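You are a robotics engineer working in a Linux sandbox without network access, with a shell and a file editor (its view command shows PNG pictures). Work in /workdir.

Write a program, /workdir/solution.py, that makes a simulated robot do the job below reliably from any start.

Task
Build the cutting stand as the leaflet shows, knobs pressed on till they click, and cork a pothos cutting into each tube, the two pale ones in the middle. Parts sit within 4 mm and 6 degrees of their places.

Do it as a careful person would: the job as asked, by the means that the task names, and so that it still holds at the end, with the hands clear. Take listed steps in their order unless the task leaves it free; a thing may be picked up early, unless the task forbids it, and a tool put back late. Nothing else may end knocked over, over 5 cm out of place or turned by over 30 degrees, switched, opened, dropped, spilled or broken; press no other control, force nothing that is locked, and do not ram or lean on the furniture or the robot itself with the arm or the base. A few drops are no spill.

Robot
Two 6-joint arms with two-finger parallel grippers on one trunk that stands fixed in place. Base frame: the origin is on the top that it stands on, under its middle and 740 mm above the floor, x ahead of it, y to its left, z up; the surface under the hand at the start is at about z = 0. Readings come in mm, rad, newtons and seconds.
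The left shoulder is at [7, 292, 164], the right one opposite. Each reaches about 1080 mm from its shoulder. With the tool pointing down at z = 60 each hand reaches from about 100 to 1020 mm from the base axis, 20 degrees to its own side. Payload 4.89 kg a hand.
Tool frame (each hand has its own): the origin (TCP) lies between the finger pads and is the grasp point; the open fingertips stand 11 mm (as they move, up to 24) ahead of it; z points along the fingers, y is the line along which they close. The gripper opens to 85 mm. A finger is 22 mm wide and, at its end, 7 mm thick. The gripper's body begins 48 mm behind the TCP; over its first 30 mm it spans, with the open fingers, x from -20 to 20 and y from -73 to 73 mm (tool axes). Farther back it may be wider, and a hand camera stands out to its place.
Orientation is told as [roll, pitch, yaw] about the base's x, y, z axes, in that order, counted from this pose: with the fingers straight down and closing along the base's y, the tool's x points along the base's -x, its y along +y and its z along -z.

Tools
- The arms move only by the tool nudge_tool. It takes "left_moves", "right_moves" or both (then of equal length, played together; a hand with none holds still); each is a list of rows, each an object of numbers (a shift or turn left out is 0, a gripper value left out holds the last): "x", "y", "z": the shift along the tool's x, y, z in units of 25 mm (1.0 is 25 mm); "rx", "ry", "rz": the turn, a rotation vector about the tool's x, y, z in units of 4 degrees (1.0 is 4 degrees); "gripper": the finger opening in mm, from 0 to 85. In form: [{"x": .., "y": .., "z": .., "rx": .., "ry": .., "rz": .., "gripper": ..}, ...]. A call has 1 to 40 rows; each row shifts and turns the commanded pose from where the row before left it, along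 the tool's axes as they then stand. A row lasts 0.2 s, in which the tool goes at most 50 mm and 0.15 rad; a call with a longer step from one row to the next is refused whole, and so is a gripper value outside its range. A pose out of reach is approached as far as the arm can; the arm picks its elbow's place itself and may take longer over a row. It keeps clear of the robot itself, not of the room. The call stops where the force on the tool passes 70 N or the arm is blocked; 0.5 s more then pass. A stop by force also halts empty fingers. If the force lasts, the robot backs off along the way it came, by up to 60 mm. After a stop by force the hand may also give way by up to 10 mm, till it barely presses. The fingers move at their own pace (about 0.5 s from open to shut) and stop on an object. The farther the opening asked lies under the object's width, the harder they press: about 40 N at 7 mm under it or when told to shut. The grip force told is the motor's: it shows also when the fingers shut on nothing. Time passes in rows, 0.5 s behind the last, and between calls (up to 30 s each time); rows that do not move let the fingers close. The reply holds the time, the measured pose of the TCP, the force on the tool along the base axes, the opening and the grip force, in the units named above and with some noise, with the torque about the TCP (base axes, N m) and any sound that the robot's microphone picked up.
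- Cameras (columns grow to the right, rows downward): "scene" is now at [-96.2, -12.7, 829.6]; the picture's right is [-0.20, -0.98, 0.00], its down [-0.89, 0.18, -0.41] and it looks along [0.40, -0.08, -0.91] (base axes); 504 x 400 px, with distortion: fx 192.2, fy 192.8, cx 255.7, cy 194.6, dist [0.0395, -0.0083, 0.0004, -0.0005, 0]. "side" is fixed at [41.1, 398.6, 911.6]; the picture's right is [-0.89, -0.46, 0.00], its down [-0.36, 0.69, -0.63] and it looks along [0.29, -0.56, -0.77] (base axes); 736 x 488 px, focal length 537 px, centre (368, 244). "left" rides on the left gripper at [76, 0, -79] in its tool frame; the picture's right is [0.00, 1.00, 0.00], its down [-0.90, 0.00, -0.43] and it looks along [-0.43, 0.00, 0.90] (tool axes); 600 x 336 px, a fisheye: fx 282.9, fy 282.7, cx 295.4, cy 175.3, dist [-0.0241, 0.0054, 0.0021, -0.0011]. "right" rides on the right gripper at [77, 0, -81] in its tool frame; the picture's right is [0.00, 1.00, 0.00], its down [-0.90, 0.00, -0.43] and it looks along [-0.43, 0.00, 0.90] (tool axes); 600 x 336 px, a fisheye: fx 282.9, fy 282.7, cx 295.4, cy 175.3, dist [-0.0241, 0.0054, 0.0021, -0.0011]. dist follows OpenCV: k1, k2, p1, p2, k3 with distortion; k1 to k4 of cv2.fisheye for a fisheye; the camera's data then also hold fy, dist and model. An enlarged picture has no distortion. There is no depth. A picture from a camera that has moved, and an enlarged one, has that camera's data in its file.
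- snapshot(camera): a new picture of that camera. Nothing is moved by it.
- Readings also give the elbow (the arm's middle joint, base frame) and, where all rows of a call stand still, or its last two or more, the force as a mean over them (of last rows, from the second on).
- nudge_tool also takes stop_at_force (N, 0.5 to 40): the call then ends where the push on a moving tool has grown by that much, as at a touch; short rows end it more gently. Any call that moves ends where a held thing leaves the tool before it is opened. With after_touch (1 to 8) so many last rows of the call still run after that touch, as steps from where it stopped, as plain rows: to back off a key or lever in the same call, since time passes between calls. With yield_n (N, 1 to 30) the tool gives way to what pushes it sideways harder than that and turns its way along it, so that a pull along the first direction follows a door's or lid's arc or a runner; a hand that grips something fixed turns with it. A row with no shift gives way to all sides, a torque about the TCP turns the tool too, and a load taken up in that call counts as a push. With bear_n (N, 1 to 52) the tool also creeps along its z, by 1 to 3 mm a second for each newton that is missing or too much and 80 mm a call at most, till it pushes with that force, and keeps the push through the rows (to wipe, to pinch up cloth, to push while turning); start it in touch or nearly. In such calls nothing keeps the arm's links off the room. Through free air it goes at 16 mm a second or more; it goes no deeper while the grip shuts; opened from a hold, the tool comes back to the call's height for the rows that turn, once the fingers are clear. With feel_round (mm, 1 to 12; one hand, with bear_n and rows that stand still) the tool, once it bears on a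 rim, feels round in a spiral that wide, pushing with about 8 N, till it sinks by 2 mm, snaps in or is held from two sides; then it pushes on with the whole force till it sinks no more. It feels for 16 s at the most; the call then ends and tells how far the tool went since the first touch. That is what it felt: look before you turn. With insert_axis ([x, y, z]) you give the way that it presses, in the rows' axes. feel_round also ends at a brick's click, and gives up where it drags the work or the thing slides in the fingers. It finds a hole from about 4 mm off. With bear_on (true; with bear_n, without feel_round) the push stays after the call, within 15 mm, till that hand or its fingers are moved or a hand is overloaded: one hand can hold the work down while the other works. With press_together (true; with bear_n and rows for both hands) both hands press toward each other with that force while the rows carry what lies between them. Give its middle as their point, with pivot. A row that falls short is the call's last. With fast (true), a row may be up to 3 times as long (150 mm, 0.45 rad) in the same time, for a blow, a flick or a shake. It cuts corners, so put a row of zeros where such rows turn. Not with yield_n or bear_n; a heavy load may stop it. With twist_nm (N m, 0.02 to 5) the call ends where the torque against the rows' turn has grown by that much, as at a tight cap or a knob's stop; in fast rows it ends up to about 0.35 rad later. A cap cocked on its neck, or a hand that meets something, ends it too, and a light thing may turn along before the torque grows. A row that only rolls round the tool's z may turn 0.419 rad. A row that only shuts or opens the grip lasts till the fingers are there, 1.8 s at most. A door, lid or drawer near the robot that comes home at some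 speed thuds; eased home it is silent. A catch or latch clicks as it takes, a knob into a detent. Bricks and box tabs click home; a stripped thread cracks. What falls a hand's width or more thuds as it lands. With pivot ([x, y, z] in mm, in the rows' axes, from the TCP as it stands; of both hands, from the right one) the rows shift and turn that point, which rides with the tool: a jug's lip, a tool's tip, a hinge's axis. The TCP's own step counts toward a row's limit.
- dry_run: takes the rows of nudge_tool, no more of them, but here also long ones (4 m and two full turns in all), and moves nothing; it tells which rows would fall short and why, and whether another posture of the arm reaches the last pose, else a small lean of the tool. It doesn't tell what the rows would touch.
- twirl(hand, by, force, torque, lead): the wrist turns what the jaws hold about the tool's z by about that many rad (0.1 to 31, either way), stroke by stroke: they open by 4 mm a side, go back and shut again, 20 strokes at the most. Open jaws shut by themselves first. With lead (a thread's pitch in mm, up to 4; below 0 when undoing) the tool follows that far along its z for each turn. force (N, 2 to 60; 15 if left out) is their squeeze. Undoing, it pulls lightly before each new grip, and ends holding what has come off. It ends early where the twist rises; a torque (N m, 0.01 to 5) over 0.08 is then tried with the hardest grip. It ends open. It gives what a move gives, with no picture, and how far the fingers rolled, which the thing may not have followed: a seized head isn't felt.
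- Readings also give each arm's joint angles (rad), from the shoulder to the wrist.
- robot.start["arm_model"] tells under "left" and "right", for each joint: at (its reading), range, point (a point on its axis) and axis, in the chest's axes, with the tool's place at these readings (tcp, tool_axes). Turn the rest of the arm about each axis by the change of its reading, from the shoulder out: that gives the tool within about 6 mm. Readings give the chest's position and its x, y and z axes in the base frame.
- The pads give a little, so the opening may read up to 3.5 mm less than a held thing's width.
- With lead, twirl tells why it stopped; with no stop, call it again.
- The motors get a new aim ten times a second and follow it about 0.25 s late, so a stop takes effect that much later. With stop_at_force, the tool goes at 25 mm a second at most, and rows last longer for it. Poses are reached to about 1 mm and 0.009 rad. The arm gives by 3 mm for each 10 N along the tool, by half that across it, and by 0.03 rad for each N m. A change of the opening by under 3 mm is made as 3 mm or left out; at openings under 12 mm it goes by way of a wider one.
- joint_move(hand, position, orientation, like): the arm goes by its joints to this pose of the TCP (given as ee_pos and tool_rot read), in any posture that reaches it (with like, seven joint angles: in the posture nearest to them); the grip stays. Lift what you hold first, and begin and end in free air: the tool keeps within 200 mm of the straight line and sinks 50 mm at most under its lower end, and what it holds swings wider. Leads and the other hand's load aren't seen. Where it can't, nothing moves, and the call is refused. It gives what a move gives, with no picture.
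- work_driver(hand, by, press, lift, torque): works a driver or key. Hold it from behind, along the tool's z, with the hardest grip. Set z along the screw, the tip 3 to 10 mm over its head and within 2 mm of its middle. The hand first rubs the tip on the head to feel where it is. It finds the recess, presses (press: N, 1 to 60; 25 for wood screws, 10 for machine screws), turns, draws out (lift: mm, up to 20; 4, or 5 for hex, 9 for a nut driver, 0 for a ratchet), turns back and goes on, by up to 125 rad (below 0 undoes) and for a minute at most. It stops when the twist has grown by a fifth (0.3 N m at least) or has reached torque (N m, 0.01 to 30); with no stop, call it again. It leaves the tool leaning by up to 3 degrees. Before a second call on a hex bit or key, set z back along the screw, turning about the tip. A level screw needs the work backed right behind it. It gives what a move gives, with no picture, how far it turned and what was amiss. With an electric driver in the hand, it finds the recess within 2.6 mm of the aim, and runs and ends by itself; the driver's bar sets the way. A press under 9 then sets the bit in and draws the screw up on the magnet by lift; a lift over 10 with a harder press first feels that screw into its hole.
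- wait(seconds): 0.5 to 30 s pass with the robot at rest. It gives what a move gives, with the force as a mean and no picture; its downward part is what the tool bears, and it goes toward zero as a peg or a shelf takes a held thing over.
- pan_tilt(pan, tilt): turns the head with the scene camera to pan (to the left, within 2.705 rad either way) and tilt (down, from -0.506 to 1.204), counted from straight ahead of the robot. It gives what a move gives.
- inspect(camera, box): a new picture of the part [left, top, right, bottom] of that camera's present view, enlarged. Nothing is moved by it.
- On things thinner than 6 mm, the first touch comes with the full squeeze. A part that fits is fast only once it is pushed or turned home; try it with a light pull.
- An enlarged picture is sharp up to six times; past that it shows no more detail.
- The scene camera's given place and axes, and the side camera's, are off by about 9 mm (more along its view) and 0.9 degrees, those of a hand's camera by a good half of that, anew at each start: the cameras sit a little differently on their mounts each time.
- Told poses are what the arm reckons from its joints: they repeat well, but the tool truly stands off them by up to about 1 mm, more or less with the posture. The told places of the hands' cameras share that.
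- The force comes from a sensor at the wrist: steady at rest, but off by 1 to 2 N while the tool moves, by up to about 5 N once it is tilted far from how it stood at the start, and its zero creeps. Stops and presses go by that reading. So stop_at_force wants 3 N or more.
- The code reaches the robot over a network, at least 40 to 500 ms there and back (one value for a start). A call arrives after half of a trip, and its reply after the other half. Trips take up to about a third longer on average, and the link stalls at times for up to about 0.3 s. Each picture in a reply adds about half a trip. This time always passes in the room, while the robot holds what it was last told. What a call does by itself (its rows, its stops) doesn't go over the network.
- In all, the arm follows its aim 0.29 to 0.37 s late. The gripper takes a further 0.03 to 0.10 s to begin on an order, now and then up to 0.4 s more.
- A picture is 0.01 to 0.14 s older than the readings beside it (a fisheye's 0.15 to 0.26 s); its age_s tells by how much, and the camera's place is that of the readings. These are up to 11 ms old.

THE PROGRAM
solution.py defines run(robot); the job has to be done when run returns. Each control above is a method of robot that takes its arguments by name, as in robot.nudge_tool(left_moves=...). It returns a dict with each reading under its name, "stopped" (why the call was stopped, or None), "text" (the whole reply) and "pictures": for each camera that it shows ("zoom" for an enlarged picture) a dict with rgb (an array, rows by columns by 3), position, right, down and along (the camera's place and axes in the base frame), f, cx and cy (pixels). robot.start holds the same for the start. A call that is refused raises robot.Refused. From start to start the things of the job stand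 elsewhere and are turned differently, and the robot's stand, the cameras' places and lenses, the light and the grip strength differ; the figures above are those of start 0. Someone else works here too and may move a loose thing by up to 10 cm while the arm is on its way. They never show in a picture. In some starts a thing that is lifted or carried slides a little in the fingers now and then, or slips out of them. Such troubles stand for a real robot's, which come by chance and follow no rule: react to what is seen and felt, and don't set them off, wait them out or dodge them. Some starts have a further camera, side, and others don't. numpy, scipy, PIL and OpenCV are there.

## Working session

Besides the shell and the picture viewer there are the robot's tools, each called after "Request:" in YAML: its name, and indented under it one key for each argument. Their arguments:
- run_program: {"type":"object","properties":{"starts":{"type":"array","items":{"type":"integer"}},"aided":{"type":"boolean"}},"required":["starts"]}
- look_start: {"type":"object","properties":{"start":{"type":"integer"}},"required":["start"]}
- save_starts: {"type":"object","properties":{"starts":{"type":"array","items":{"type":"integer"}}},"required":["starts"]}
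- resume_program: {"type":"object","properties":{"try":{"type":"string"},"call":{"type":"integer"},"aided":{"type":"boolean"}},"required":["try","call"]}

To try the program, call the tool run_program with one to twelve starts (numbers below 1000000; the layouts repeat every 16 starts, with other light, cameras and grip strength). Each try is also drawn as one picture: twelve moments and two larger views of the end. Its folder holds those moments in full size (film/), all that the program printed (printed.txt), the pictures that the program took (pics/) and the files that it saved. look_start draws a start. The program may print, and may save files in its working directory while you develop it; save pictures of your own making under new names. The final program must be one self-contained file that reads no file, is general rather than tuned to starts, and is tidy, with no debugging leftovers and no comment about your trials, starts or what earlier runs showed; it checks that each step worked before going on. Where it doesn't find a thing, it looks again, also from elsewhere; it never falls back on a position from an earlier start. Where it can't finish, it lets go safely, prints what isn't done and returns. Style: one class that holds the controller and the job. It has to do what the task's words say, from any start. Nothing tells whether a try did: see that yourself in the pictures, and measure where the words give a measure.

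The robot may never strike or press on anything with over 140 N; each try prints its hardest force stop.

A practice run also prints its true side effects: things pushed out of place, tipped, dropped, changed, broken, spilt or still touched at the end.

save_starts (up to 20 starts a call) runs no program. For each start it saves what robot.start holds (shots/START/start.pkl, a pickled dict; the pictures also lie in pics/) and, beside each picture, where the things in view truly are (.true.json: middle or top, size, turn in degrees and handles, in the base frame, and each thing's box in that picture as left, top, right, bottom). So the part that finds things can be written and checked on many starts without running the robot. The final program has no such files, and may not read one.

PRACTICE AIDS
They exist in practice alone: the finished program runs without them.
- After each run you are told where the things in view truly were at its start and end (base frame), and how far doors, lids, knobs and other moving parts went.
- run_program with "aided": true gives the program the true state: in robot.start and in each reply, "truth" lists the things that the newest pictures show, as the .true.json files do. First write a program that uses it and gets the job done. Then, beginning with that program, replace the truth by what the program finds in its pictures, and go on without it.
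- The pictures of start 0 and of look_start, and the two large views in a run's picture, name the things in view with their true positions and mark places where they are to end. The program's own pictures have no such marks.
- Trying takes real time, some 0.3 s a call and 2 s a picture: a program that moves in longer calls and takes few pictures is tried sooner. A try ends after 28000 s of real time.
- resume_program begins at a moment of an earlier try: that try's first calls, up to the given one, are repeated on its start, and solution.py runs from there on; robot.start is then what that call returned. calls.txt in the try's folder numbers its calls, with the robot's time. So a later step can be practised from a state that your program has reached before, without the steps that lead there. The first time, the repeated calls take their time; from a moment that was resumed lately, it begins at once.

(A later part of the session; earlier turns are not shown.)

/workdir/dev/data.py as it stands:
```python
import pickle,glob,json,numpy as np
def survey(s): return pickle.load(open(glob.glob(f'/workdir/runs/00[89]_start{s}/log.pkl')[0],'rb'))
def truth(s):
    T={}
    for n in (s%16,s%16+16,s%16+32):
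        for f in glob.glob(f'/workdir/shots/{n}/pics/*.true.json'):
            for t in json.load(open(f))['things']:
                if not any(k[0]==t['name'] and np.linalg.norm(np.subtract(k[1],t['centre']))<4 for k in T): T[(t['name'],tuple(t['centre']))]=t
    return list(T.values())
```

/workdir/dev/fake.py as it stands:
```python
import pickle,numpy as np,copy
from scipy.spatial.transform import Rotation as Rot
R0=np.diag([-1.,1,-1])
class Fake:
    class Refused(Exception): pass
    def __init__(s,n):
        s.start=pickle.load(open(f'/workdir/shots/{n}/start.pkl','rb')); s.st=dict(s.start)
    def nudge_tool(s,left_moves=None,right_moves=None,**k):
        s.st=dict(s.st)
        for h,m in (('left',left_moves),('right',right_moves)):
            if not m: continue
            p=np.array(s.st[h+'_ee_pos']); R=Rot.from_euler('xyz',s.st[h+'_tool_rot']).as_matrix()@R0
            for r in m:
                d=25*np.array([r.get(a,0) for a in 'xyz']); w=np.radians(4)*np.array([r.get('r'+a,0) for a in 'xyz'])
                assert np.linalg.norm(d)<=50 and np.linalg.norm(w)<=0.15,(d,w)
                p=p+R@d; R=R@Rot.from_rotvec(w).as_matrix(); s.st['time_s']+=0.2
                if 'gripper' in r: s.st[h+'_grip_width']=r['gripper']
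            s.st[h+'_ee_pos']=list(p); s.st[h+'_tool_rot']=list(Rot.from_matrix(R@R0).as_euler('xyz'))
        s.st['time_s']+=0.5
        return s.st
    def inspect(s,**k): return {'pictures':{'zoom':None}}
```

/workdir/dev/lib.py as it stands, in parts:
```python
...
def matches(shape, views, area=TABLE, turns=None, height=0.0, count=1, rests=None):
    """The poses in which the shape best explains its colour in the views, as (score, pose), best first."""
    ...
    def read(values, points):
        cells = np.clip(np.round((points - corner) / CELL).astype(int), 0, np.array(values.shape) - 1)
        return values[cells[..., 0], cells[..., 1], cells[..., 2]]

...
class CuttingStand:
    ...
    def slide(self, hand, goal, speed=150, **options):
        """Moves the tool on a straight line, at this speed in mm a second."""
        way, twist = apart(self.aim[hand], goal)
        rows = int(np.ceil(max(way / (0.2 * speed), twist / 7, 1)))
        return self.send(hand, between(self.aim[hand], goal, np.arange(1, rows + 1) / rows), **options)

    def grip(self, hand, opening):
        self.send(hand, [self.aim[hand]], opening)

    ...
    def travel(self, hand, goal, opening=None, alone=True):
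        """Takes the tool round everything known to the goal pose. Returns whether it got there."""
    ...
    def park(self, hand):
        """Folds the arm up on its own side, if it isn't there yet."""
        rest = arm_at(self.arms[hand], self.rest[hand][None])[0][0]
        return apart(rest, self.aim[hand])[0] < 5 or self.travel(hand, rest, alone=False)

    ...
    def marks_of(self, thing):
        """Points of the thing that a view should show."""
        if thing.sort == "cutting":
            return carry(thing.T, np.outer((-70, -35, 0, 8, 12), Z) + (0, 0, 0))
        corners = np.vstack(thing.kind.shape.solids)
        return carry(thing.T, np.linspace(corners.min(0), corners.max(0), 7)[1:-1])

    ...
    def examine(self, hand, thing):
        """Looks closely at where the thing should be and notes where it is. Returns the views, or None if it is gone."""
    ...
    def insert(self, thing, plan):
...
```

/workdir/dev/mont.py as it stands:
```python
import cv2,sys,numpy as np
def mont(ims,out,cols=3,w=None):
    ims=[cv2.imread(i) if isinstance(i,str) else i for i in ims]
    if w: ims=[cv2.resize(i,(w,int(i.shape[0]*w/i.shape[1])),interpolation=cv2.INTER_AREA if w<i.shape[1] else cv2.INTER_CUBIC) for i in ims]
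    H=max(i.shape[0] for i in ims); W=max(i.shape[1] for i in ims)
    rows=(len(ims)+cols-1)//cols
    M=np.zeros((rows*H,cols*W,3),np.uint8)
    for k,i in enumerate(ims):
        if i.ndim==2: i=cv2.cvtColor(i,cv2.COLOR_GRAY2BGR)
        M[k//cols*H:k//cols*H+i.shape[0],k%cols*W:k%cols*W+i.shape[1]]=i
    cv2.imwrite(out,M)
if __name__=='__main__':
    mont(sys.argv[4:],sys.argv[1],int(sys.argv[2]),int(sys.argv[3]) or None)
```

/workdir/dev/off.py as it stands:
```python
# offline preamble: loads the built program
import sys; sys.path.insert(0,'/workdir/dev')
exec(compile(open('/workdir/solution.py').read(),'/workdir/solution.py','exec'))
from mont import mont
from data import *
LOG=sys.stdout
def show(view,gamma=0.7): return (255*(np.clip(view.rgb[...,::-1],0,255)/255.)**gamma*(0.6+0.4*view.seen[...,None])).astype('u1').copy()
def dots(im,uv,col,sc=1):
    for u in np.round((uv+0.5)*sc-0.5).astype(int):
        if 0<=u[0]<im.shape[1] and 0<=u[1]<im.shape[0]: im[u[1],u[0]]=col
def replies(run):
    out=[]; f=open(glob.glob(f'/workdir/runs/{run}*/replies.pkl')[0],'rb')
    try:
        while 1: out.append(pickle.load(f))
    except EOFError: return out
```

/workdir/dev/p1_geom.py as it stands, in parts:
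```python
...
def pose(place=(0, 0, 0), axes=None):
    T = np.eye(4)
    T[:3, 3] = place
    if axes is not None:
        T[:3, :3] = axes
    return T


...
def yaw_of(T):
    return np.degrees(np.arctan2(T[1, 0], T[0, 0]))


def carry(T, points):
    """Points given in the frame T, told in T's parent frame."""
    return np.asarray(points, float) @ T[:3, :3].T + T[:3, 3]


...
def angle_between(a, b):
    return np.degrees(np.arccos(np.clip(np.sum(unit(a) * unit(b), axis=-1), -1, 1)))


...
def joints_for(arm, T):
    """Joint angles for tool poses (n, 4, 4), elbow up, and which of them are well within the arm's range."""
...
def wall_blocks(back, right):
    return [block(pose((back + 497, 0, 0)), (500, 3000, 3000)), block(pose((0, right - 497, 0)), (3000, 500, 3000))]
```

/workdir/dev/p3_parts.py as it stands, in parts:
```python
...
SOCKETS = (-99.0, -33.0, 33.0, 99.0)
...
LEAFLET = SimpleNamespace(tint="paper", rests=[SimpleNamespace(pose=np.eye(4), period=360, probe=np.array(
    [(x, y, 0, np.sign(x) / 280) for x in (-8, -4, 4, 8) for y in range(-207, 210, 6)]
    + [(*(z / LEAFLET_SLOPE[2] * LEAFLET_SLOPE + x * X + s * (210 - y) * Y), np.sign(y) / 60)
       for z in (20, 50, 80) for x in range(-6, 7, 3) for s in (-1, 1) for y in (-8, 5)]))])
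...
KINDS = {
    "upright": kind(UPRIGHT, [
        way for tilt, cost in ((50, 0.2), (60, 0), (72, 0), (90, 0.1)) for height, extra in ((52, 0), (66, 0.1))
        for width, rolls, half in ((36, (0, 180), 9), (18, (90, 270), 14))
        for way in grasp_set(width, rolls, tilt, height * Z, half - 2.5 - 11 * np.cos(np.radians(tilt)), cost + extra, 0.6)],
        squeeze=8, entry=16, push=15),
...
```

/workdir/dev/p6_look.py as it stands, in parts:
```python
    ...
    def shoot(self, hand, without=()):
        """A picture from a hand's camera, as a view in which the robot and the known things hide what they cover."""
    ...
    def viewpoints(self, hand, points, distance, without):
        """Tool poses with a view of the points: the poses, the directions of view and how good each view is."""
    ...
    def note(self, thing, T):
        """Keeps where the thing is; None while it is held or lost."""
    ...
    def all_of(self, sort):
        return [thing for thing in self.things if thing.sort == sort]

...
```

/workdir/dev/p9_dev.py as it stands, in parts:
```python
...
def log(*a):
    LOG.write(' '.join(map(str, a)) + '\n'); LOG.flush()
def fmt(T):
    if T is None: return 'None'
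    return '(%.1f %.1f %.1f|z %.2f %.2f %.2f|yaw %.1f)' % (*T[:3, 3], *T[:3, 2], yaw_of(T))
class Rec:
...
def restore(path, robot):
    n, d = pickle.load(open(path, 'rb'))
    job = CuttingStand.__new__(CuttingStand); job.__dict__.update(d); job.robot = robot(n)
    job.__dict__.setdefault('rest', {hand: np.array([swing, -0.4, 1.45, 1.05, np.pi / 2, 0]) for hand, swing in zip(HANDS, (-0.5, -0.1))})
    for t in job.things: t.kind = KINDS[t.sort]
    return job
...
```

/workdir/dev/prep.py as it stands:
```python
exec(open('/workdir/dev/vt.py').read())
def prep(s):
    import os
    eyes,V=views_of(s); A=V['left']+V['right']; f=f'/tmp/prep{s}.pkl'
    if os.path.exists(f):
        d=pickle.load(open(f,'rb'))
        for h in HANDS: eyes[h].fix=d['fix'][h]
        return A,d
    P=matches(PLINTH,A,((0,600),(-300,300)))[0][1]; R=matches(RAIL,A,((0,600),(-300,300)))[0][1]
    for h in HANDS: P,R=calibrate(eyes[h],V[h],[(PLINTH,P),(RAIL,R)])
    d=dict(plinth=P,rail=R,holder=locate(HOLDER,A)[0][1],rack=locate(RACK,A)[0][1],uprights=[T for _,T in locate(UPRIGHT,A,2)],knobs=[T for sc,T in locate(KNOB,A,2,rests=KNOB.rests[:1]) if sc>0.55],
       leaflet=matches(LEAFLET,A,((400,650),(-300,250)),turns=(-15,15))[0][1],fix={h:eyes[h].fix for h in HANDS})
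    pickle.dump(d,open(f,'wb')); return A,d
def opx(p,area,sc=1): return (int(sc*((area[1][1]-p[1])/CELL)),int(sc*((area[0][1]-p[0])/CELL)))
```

```bash
cd /workdir/runs/014_start5/pics; python3 /workdir/dev/mont.py /workdir/v/a.png 3 520 265_zoom.png 269_zoom.png 271_zoom.png 284_zoom.png 294_zoom.png 307_zoom.png; ls ../film; cd /workdir/dev; python3 - <<'EOF'
exec(open('/workdir/dev/off.py').read())
for r in replies('014'):
    if r[0] in (229,241): print(r[3]['text'],'\n')
EOF
```

```text
00_238s.png
01_268s.png
02_284s.png
03_317s.png
04_337s.png
05_378s.png
06_403s.png
07_450s.png
08_477s.png
09_537s.png
10_575s.png
11_630s.png
time_s: 498.7
left_ee_pos: [365.5, 434.3, 507.9]
left_tool_rot: [-0.002, 0.002, 0.494]
left_wrist_force: [-0.2, 0.7, 0.5]
left_mean force: [-0.08, 0.66, 0.19]
left_torque: [-0.1, -0.02, 0.0]
left_grip_width: 47.2
left_finger_force: 0.1
left_joint angles: [-0.503, -0.4, 0.0, 1.45, 1.049, 1.569, -0.007]
left_elbow: [-82.1, 334.1, 556.0]
right_ee_pos: [166.6, 32.3, 32.7]
right_tool_rot: [0.265, 0.204, 2.293]
right_wrist_force: [-0.2, 0.7, 1.0]
right_mean force: [-0.1, 0.83, 1.05]
right_torque: [-0.11, -0.04, 0.07]
right_grip_width: 21.4
right_finger_force: 2.5
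right_joint angles: [1.094, 0.354, 0.0, 1.974, 2.007, 1.658, -1.159]
right_elbow: [122.1, -286.1, 563.2]
right joints allow a turn about the tool's z of: [4.189, -1.745]
chest position: [0.1, -0.2, 164.0]
chest axes: [[1.0, 0.0, 0.0], [0.0, 1.0, 0.0], [0.0, 0.0, 1.0]]
head pan, tilt: [-0.098, 1.21]
stopped in row 1 (right hand): the held thing left the tool; the commanded pose is now the measured one 

time_s: 533.7
left_ee_pos: [365.5, 434.3, 507.9]
left_tool_rot: [-0.002, 0.002, 0.494]
left_wrist_force: [-0.1, 0.5, 0.4]
left_mean force: [-0.02, 0.74, 0.25]
left_torque: [-0.08, 0.0, 0.0]
left_grip_width: 47.2
left_finger_force: 0.1
left_joint angles: [-0.503, -0.4, 0.0, 1.45, 1.049, 1.569, -0.007]
left_elbow: [-82.1, 334.1, 556.0]
right_ee_pos: [253.7, -217.1, 123.8]
right_tool_rot: [0.005, -1.078, -1.775]
right_wrist_force: [0.7, 2.2, 2.3]
right_mean force: [0.72, 2.44, 2.13]
right_torque: [-0.09, -0.05, 0.03]
right_grip_width: 21.1
right_finger_force: 8.3
right_joint angles: [0.764, 0.244, 0.0, 2.033, 1.286, 2.098, 2.827]
right_elbow: [129.1, -344.1, 576.0]
right joints allow a turn about the tool's z of: [0.175, -5.76]
chest position: [0.1, -0.2, 164.0]
chest axes: [[1.0, 0.0, 0.0], [0.0, 1.0, 0.0], [0.0, 0.0, 1.0]]
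head pan, tilt: [-0.098, 1.21] 
```

View /workdir/v/a.png

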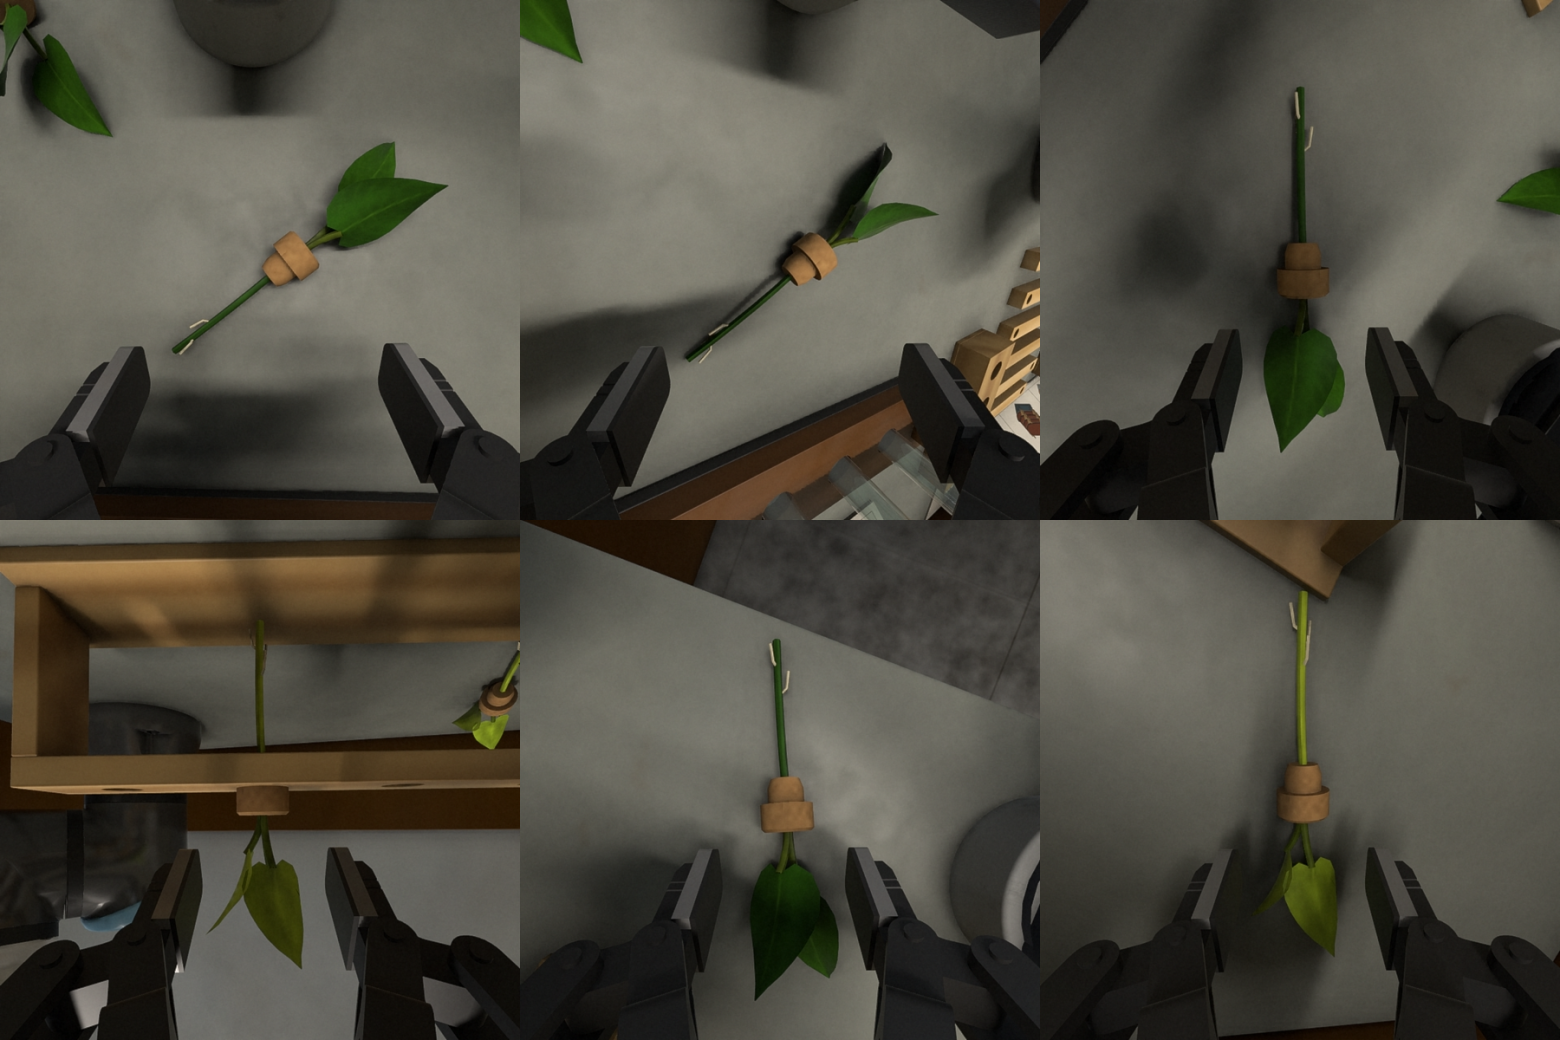

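```bash
cd /workdir/dev; cat > script.py <<'EOF'
job=restore('/workdir/runs/013_start5/ck_tube4.pkl',lambda n:Rec(robot,n))
job.blocks['walls']=wall_blocks(739,-589)
for u,x in zip(job.all_of('tube'),SOCKETS): job.note(u,job.plinth@pose((x,0,10)))
for u in job.things: job.note(u,u.T)
ALL=KINDS['cutting'].grasps
def do(t,tilt,steps):
    KINDS['cutting'].grasps=[w for w in ALL if round(angle_between(w.poses[0][:3,2],-Z))==tilt]
    plan=job.plan(t); job.examine(plan.hand,t); plan=job.plan(t,None,[plan.hand]); h=plan.hand
    log(t.name,h,'take',fmt(plan.take),'in thing',np.round(np.linalg.inv(plan.held)[:3,3],1))
    near=plan.take@pose(-50*Z)
    job.travel(h,near,plan.way.opening); job.slide(h,plan.take,25,stop_at_force=10)
    for w in steps:
        job.grip(h,w); job.shoot(h)
    job.grip(h,plan.way.opening); job.slide(h,near,60); job.shoot(h)
C=job.all_of('cutting')
do(C[1],72,(36,33,30,27,24))
do(C[0],90,(30,27,24,21,18,15))
do(C[2],90,(30,27,24,21))
EOF
```

```text
(no output)
```

Request:
resume_program:
  try: "013_start5"
  call: 218

```text
start 5: the program ran to its end; ended at 567 s after 49 calls; force stops 0; side effects: cs cutting2 broken; picture: runs/015_start5/film.png
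truly, at the start (base frame, mm): stand plinth middle [359.0, 38.0, 14.0], turned -92.0 degrees; wooden upright middle [457.0, 126.0, 9.0], turned 78.0 degrees; wooden upright middle [468.0, -29.0, 9.0], turned -83.0 degrees; tube rail middle [252.0, 51.0, 8.0], turned -86.0 degrees; glass tube middle [339.0, 330.0, 79.0], turned 95.0 degrees; glass tube middle [395.0, 333.0, 79.0], turned 92.0 degrees; glass tube middle [451.0, 335.0, 79.0], turned 92.0 degrees; glass tube middle [507.0, 338.0, 79.0], turned 92.0 degrees; dark pothos cutting middle [11.0, -146.0, 14.0], turned -74.0 degrees; pale pothos cutting middle [247.0, -229.0, 101.0], turned 168.0 degrees; pale pothos cutting middle [430.0, -387.0, 12.0], turned -166.0 degrees; dark pothos cutting middle [170.0, 20.0, 14.0], turned 29.0 degrees; brass knob middle [191.0, 260.0, 12.0], turned -50.0 degrees; brass knob middle [36.0, 123.0, 12.0], turned 33.0 degrees; board stack leaflet middle [628.0, 610.0, 133.0], turned -90.0 degrees; cutting holder middle [287.0, -237.0, 51.0], turned -101.0 degrees
truly, at the end (base frame, mm): stand plinth middle [359.0, 38.0, 14.0], turned -92.0 degrees; wooden upright middle [365.0, 193.0, 76.0], turned 88.0 degrees; wooden upright middle [353.0, -117.0, 76.0], turned -92.0 degrees; tube rail middle [359.0, 38.0, 121.0], turned -92.0 degrees; glass tube middle [355.0, -62.0, 83.0], turned 46.0 degrees; glass tube middle [356.0, 5.0, 83.0], turned 43.0 degrees; glass tube middle [360.0, 70.0, 83.0], turned 118.0 degrees; glass tube middle [362.0, 136.0, 83.0], turned 58.0 degrees; dark pothos cutting middle [11.0, -146.0, 14.0], turned -74.0 degrees; pale pothos cutting middle [247.0, -229.0, 101.0], turned 168.0 degrees; pale pothos cutting middle [423.0, -389.0,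 7.0], turned -161.0 degrees; dark pothos cutting middle [170.0, 20.0, 14.0], turned 28.0 degrees; brass knob middle [353.0, -117.0, 140.0], turned -113.0 degrees; brass knob middle [365.0, 192.0, 141.0], turned 82.0 degrees; cutting holder middle [287.0, -237.0, 51.0], turned -101.0 degrees
Traceback (most recent call last):
  File "solution.py", line 1346, in run
    exec(compile(open('/workdir/dev/script.py').read(), 'script', 'exec'), env)
    ~~~~^^^^^^^^^^^^^^^^^^^^^^^^^^^^^^^^^^^^^^^^^^^^^^^^^^^^^^^^^^^^^^^^^^^^^^^
  File "script", line 18, in <module>
  File "script", line 8, in do
AttributeError: 'NoneType' object has no attribute 'hand'
```

```bash
cd /workdir/dev; cat ../runs/015_start5/log.txt | cut -c1-250; ls ../runs/015_start5/pics | grep png | tr '\n' ' '
```

```text
  examine cutting 10 (173.2 16.4 13.5|z -0.60 0.79 0.10|yaw -53.2) 0.86 [0.5 0.7]
cutting 10 right take (166.7 25.0 27.4|z 0.13 -0.17 -0.98|yaw -52.6) in thing [12.7 -0.  12.1]
   #227 r 10 {'stop_at_force': 10} [167.0, 24.1, 26.6] F [-0.5, 0.3, 0.3] w 49.1 0.0 
   #228 r 1 {} [167.0, 24.2, 26.6] F [-0.4, -0.2, 0.1] w 36.3 0.0 
   #230 r 1 {} [167.0, 24.1, 26.5] F [-0.1, 0.2, 0.2] w 33.1 0.2 
   #232 r 1 {} [167.0, 24.1, 26.5] F [-0.5, 0.0, 0.2] w 30.4 0.1 
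   #234 r 1 {} [166.9, 24.1, 26.4] F [-0.3, 0.0, 0.4] w 27.3 0.1 
   #236 r 1 {} [166.9, 24.2, 26.6] F [-0.5, 0.3, 0.9] w 24.2 2.4 
   #238 r 1 {} [166.9, 24.2, 26.5] F [-0.4, -0.1, 0.3] w 49.5 0.0 
  examine cutting 9 (434.7 -385.9 13.3|z 0.24 -0.97 0.10|yaw 103.5) 0.9 [1.1 0.3]
cutting 9 left take (436.3 -392.4 27.4|z 0.02 -0.09 -1.00|yaw -76.2) in thing [13.3 -0.   8. ]
   #249 l 10 {'stop_at_force': 10} [436.7, -392.2, 27.3] F [0.4, 0.7, 0.5] w 49.1 0.0 
   #250 l 1 {} [436.3, -392.4, 27.2] F [0.4, 0.8, 0.6] w 30.0 0.1 
   #252 l 1 {} [436.3, -392.4, 27.2] F [0.2, 0.5, 0.7] w 27.3 0.1 
   #254 l 1 {} [436.3, -392.4, 27.3] F [0.1, 0.7, 0.6] w 24.2 2.5 
   #256 l 1 {} [435.9, -392.5, 27.6] F [0.7, 0.4, 0.4] w 21.8 2.4 stopped in row 1 (left hand): the held thing left the tool; the commanded pose is now the measured one
   #258 l 1 {} [435.9, -392.5, 27.8] F [0.7, 0.6, 0.6] w 18.7 1.4 stopped in row 1 (left hand): the held thing left the tool; the commanded pose is now the measured one
   #260 l 1 {} [435.8, -392.5, 27.8] F [0.7, 0.6, 0.8] w 16.4 5.2 
   #262 l 1 {} [435.8, -392.5, 27.8] F [0.8, 0.4, 0.6] w 48.8 0.1 
  examine cutting 11 (5.0 -149.4 10.3|z 0.89 0.39 -0.25|yaw 23.7) 0.86 [ 3.9 20.8]
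Traceback (most recent call last):
  File "solution.py", line 1346, in run
    exec(compile(open('/workdir/dev/script.py').read(), 'script', 'exec'), env)
    ~~~~^^^^^^^^^^^^^^^^^^^^^^^^^^^^^^^^^^^^^^^^^^^^^^^^^^^^^^^^^^^^^^^^^^^^^^^
  File "script", line 18, in <module>
  File "script", line 8, in do
AttributeError: 'NoneType' object has no attribute 'hand'

real 114
262_zoom.png 265_zoom.png 267_zoom.png 269_zoom.png 274_zoom.png 276_zoom.png 278_zoom.png 280_zoom.png 282_zoom.png 285_zoom.png 289_zoom.png 291_zoom.png 293_zoom.png 297_zoom.png 299_zoom.png 301_zoom.png 303_zoom.png 306_zoom.png 308_zoom.png 311_zoom.png 314_zoom.png 
```

```bash
cd /workdir/runs/015_start5/pics; python3 - <<'EOF'
import cv2,sys,numpy as np
sys.path.insert(0,'/workdir/dev'); from mont import mont
ims=[(255*(cv2.imread(f'{n}_zoom.png')[250:600,180:420]/255.)**0.6).astype('u1') for n in (274,278,280,282,297,299,301,303,306,308)]
mont(ims,'/workdir/v/a.png',5,312)
EOF
```

```text
(no output)
```

View /workdir/v/a.png

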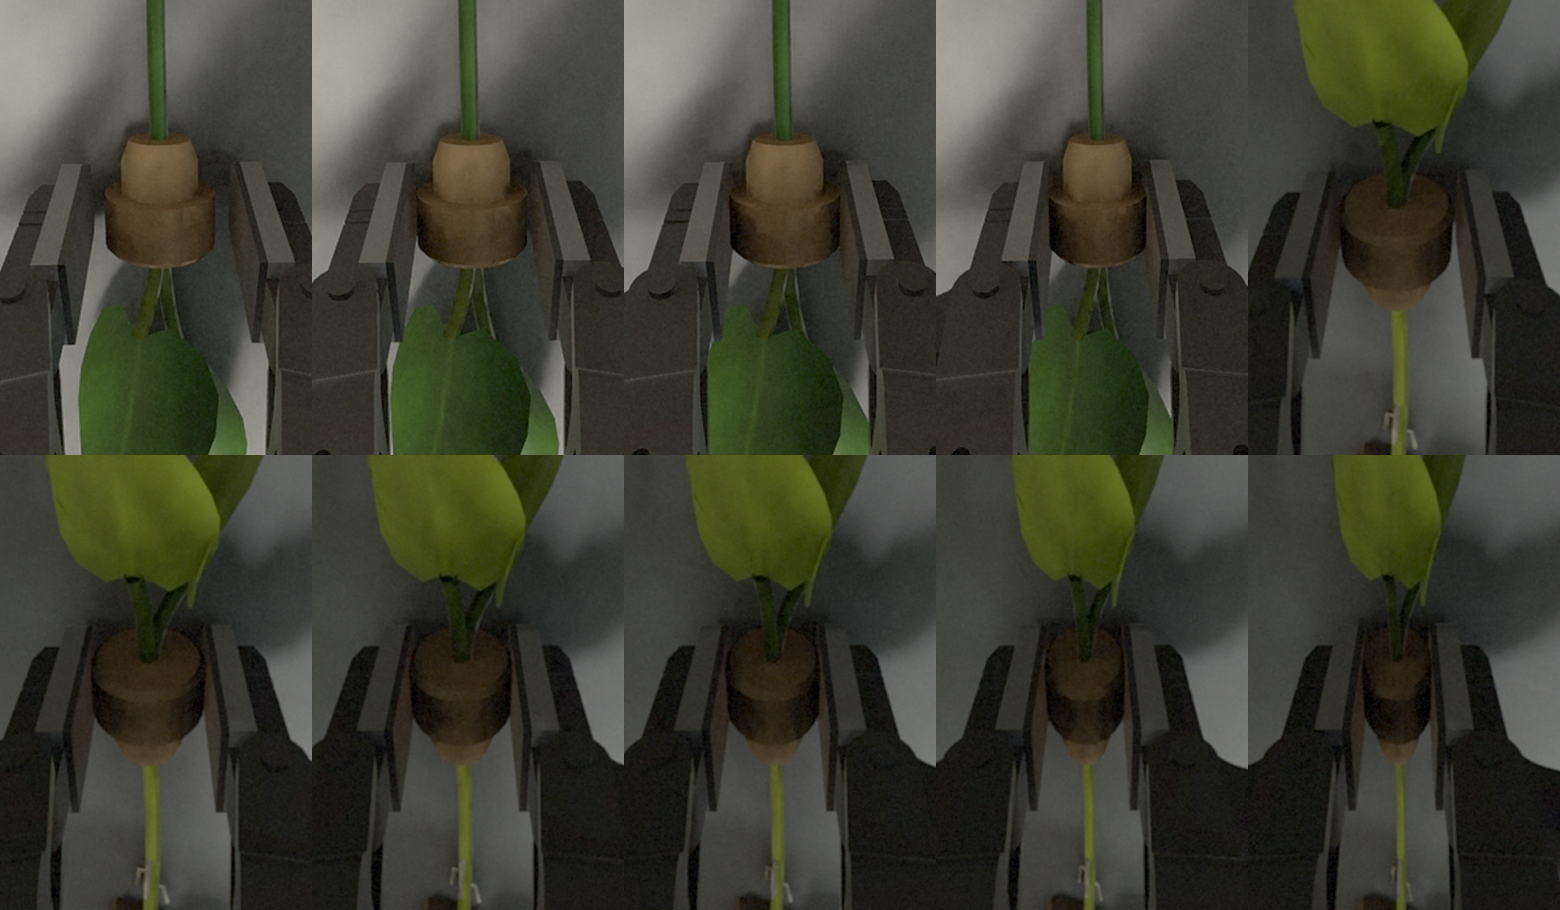

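```bash
cd /workdir
cd /workdir/runs/015_start5/pics; ls | tail -6; python3 /workdir/dev/mont.py /workdir/v/a.png 4 390 311_zoom.png 314_zoom.png ../../014_start5/pics/291_zoom.png
```

```text
308_zoom.json
308_zoom.png
311_zoom.json
311_zoom.png
314_zoom.json
314_zoom.png
```

View /workdir/v/a.png

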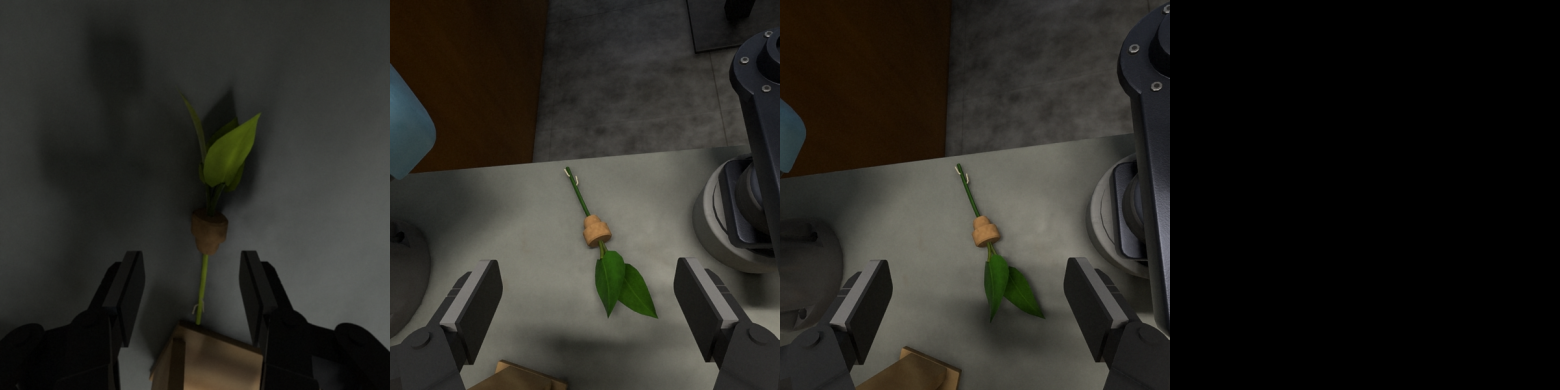

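```bash
cd /workdir/dev; python3 - <<'EOF'
exec(open('/workdir/dev/off.py').read())
from fake import Fake
job=restore('/workdir/runs/013_start5/ck_tube4.pkl',lambda n:None)
job.blocks['walls']=wall_blocks(739,-589)
f=Fake(5); f.st=dict(job.state); job.robot=f
t=job.all_of('cutting')[2]; job.park('left')
poses,ways,merit=job.viewpoints('right',job.marks_of(t),190,[t.name]); print(len(poses))
o=np.argsort(-merit)[:200:14]
for k in o:
    t0=time.time(); T=poses[k]; Q=joints_for(job.arms['right'],T[None])[0]
    ok=job.travel('right',T,85)
    print(round(merit[k],2),np.round(ways[k],1),np.round(Q[0],1),ok,round(time.time()-t0,1))
EOF
cat > t3.py <<'EOF'
exec(open('/workdir/dev/prep.py').read())
for s in range(16):
    A,d=prep(s)
    m=matches(LEAFLET,A,((380,680),(d['leaflet'][1,3]+420,800)),turns=(-9,9),count=1)
    tr=[t['centre'] for t in truth(s) if t['name']=='board stack leaflet']
    print(s,[(round(sc,2),*np.round(carry(T,(96.5,0,0))[:2]).tolist(),round(yaw_of(T))) for sc,T in m],tr)
EOF
python3 t3.py
```

```text
47
0.97 [ 0.3  0.2 -0.9] [ 2.   0.   2.3  1.9  2.1 -0.2] False 4.0
0.82 [-0.3 -0.6 -0.7] [ 0.9 -0.   2.2  1.5  1.2  1.7] True 0.0
0.72 [-0.3 -0.6 -0.7] [1.1 0.5 1.5 0.9 1.4 0.3] True 0.0
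0.61 [ 0.9 -0.  -0.5] [2.2 0.5 1.6 1.  1.9 1.1] False 6.3
0 [(0.6, 629.0, 513.0, 0)] []
1 [(0.49, 629.0, 511.0, -1)] []
2 [(0.49, 629.0, 516.0, 0)] [[628.0, 510.0, 133.0]]
3 [(0.38, 629.0, 618.0, 0)] []
4 [(0.37, 629.0, 618.0, 0)] []
5 [(0.37, 629.0, 618.0, 0)] [[628.0, 610.0, 133.0]]
6 [(0.59, 632.0, 516.0, 0)] [[628.0, 510.0, 133.0]]
7 [(0.35, 629.0, 612.0, 0)] []
8 [(0.41, 629.0, 516.0, 0)] []
9 [(0.5, 578.0, 561.0, 0)] []
10 [(0.52, 632.0, 510.0, 0)] []
11 [(0.38, 629.0, 663.0, 0)] [[628.0, 660.0, 133.0]]
12 [(0.5, 629.0, 516.0, 0)] [[628.0, 510.0, 133.0]]
13 [(0.44, 629.0, 519.0, 0)] []
14 [(0.35, 578.0, 669.0, 0)] [[578.0, 660.0, 133.0]]
15 [(0.5, 632.0, 516.0, 0)] []
```

```bash
cd /workdir; ls dev; wc -l dev/p*.py; cat dev/build.sh
```

```text
build.sh
data.py
exp_base.py
fake.py
lib.py
meas.py
mont.py
o1.txt
o2.txt
off.py
offl.py
p1_geom.py
p2_vision.py
p3_parts.py
p4_find.py
p5_motion.py
p6_look.py
p7_job.py
p9_dev.py
prep.py
script.py
survey_run.py
t1.py
t2.py
t3.py
vt.py
  251 dev/p1_geom.py
  300 dev/p2_vision.py
  147 dev/p3_parts.py
  166 dev/p4_find.py
  162 dev/p5_motion.py
  134 dev/p6_look.py
  146 dev/p7_job.py
   43 dev/p9_dev.py
   14 dev/prep.py
 1363 total
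#!/bin/bash
cd /workdir/dev; cat p[1-7]_*.py > lib.py
if [ "$1" = final ]; then cat lib.py p8_run.py > ../solution.py; else cat lib.py p9_dev.py > ../solution.py; fi
python3 -c "compile(open('/workdir/solution.py').read(),'s','exec')"
```

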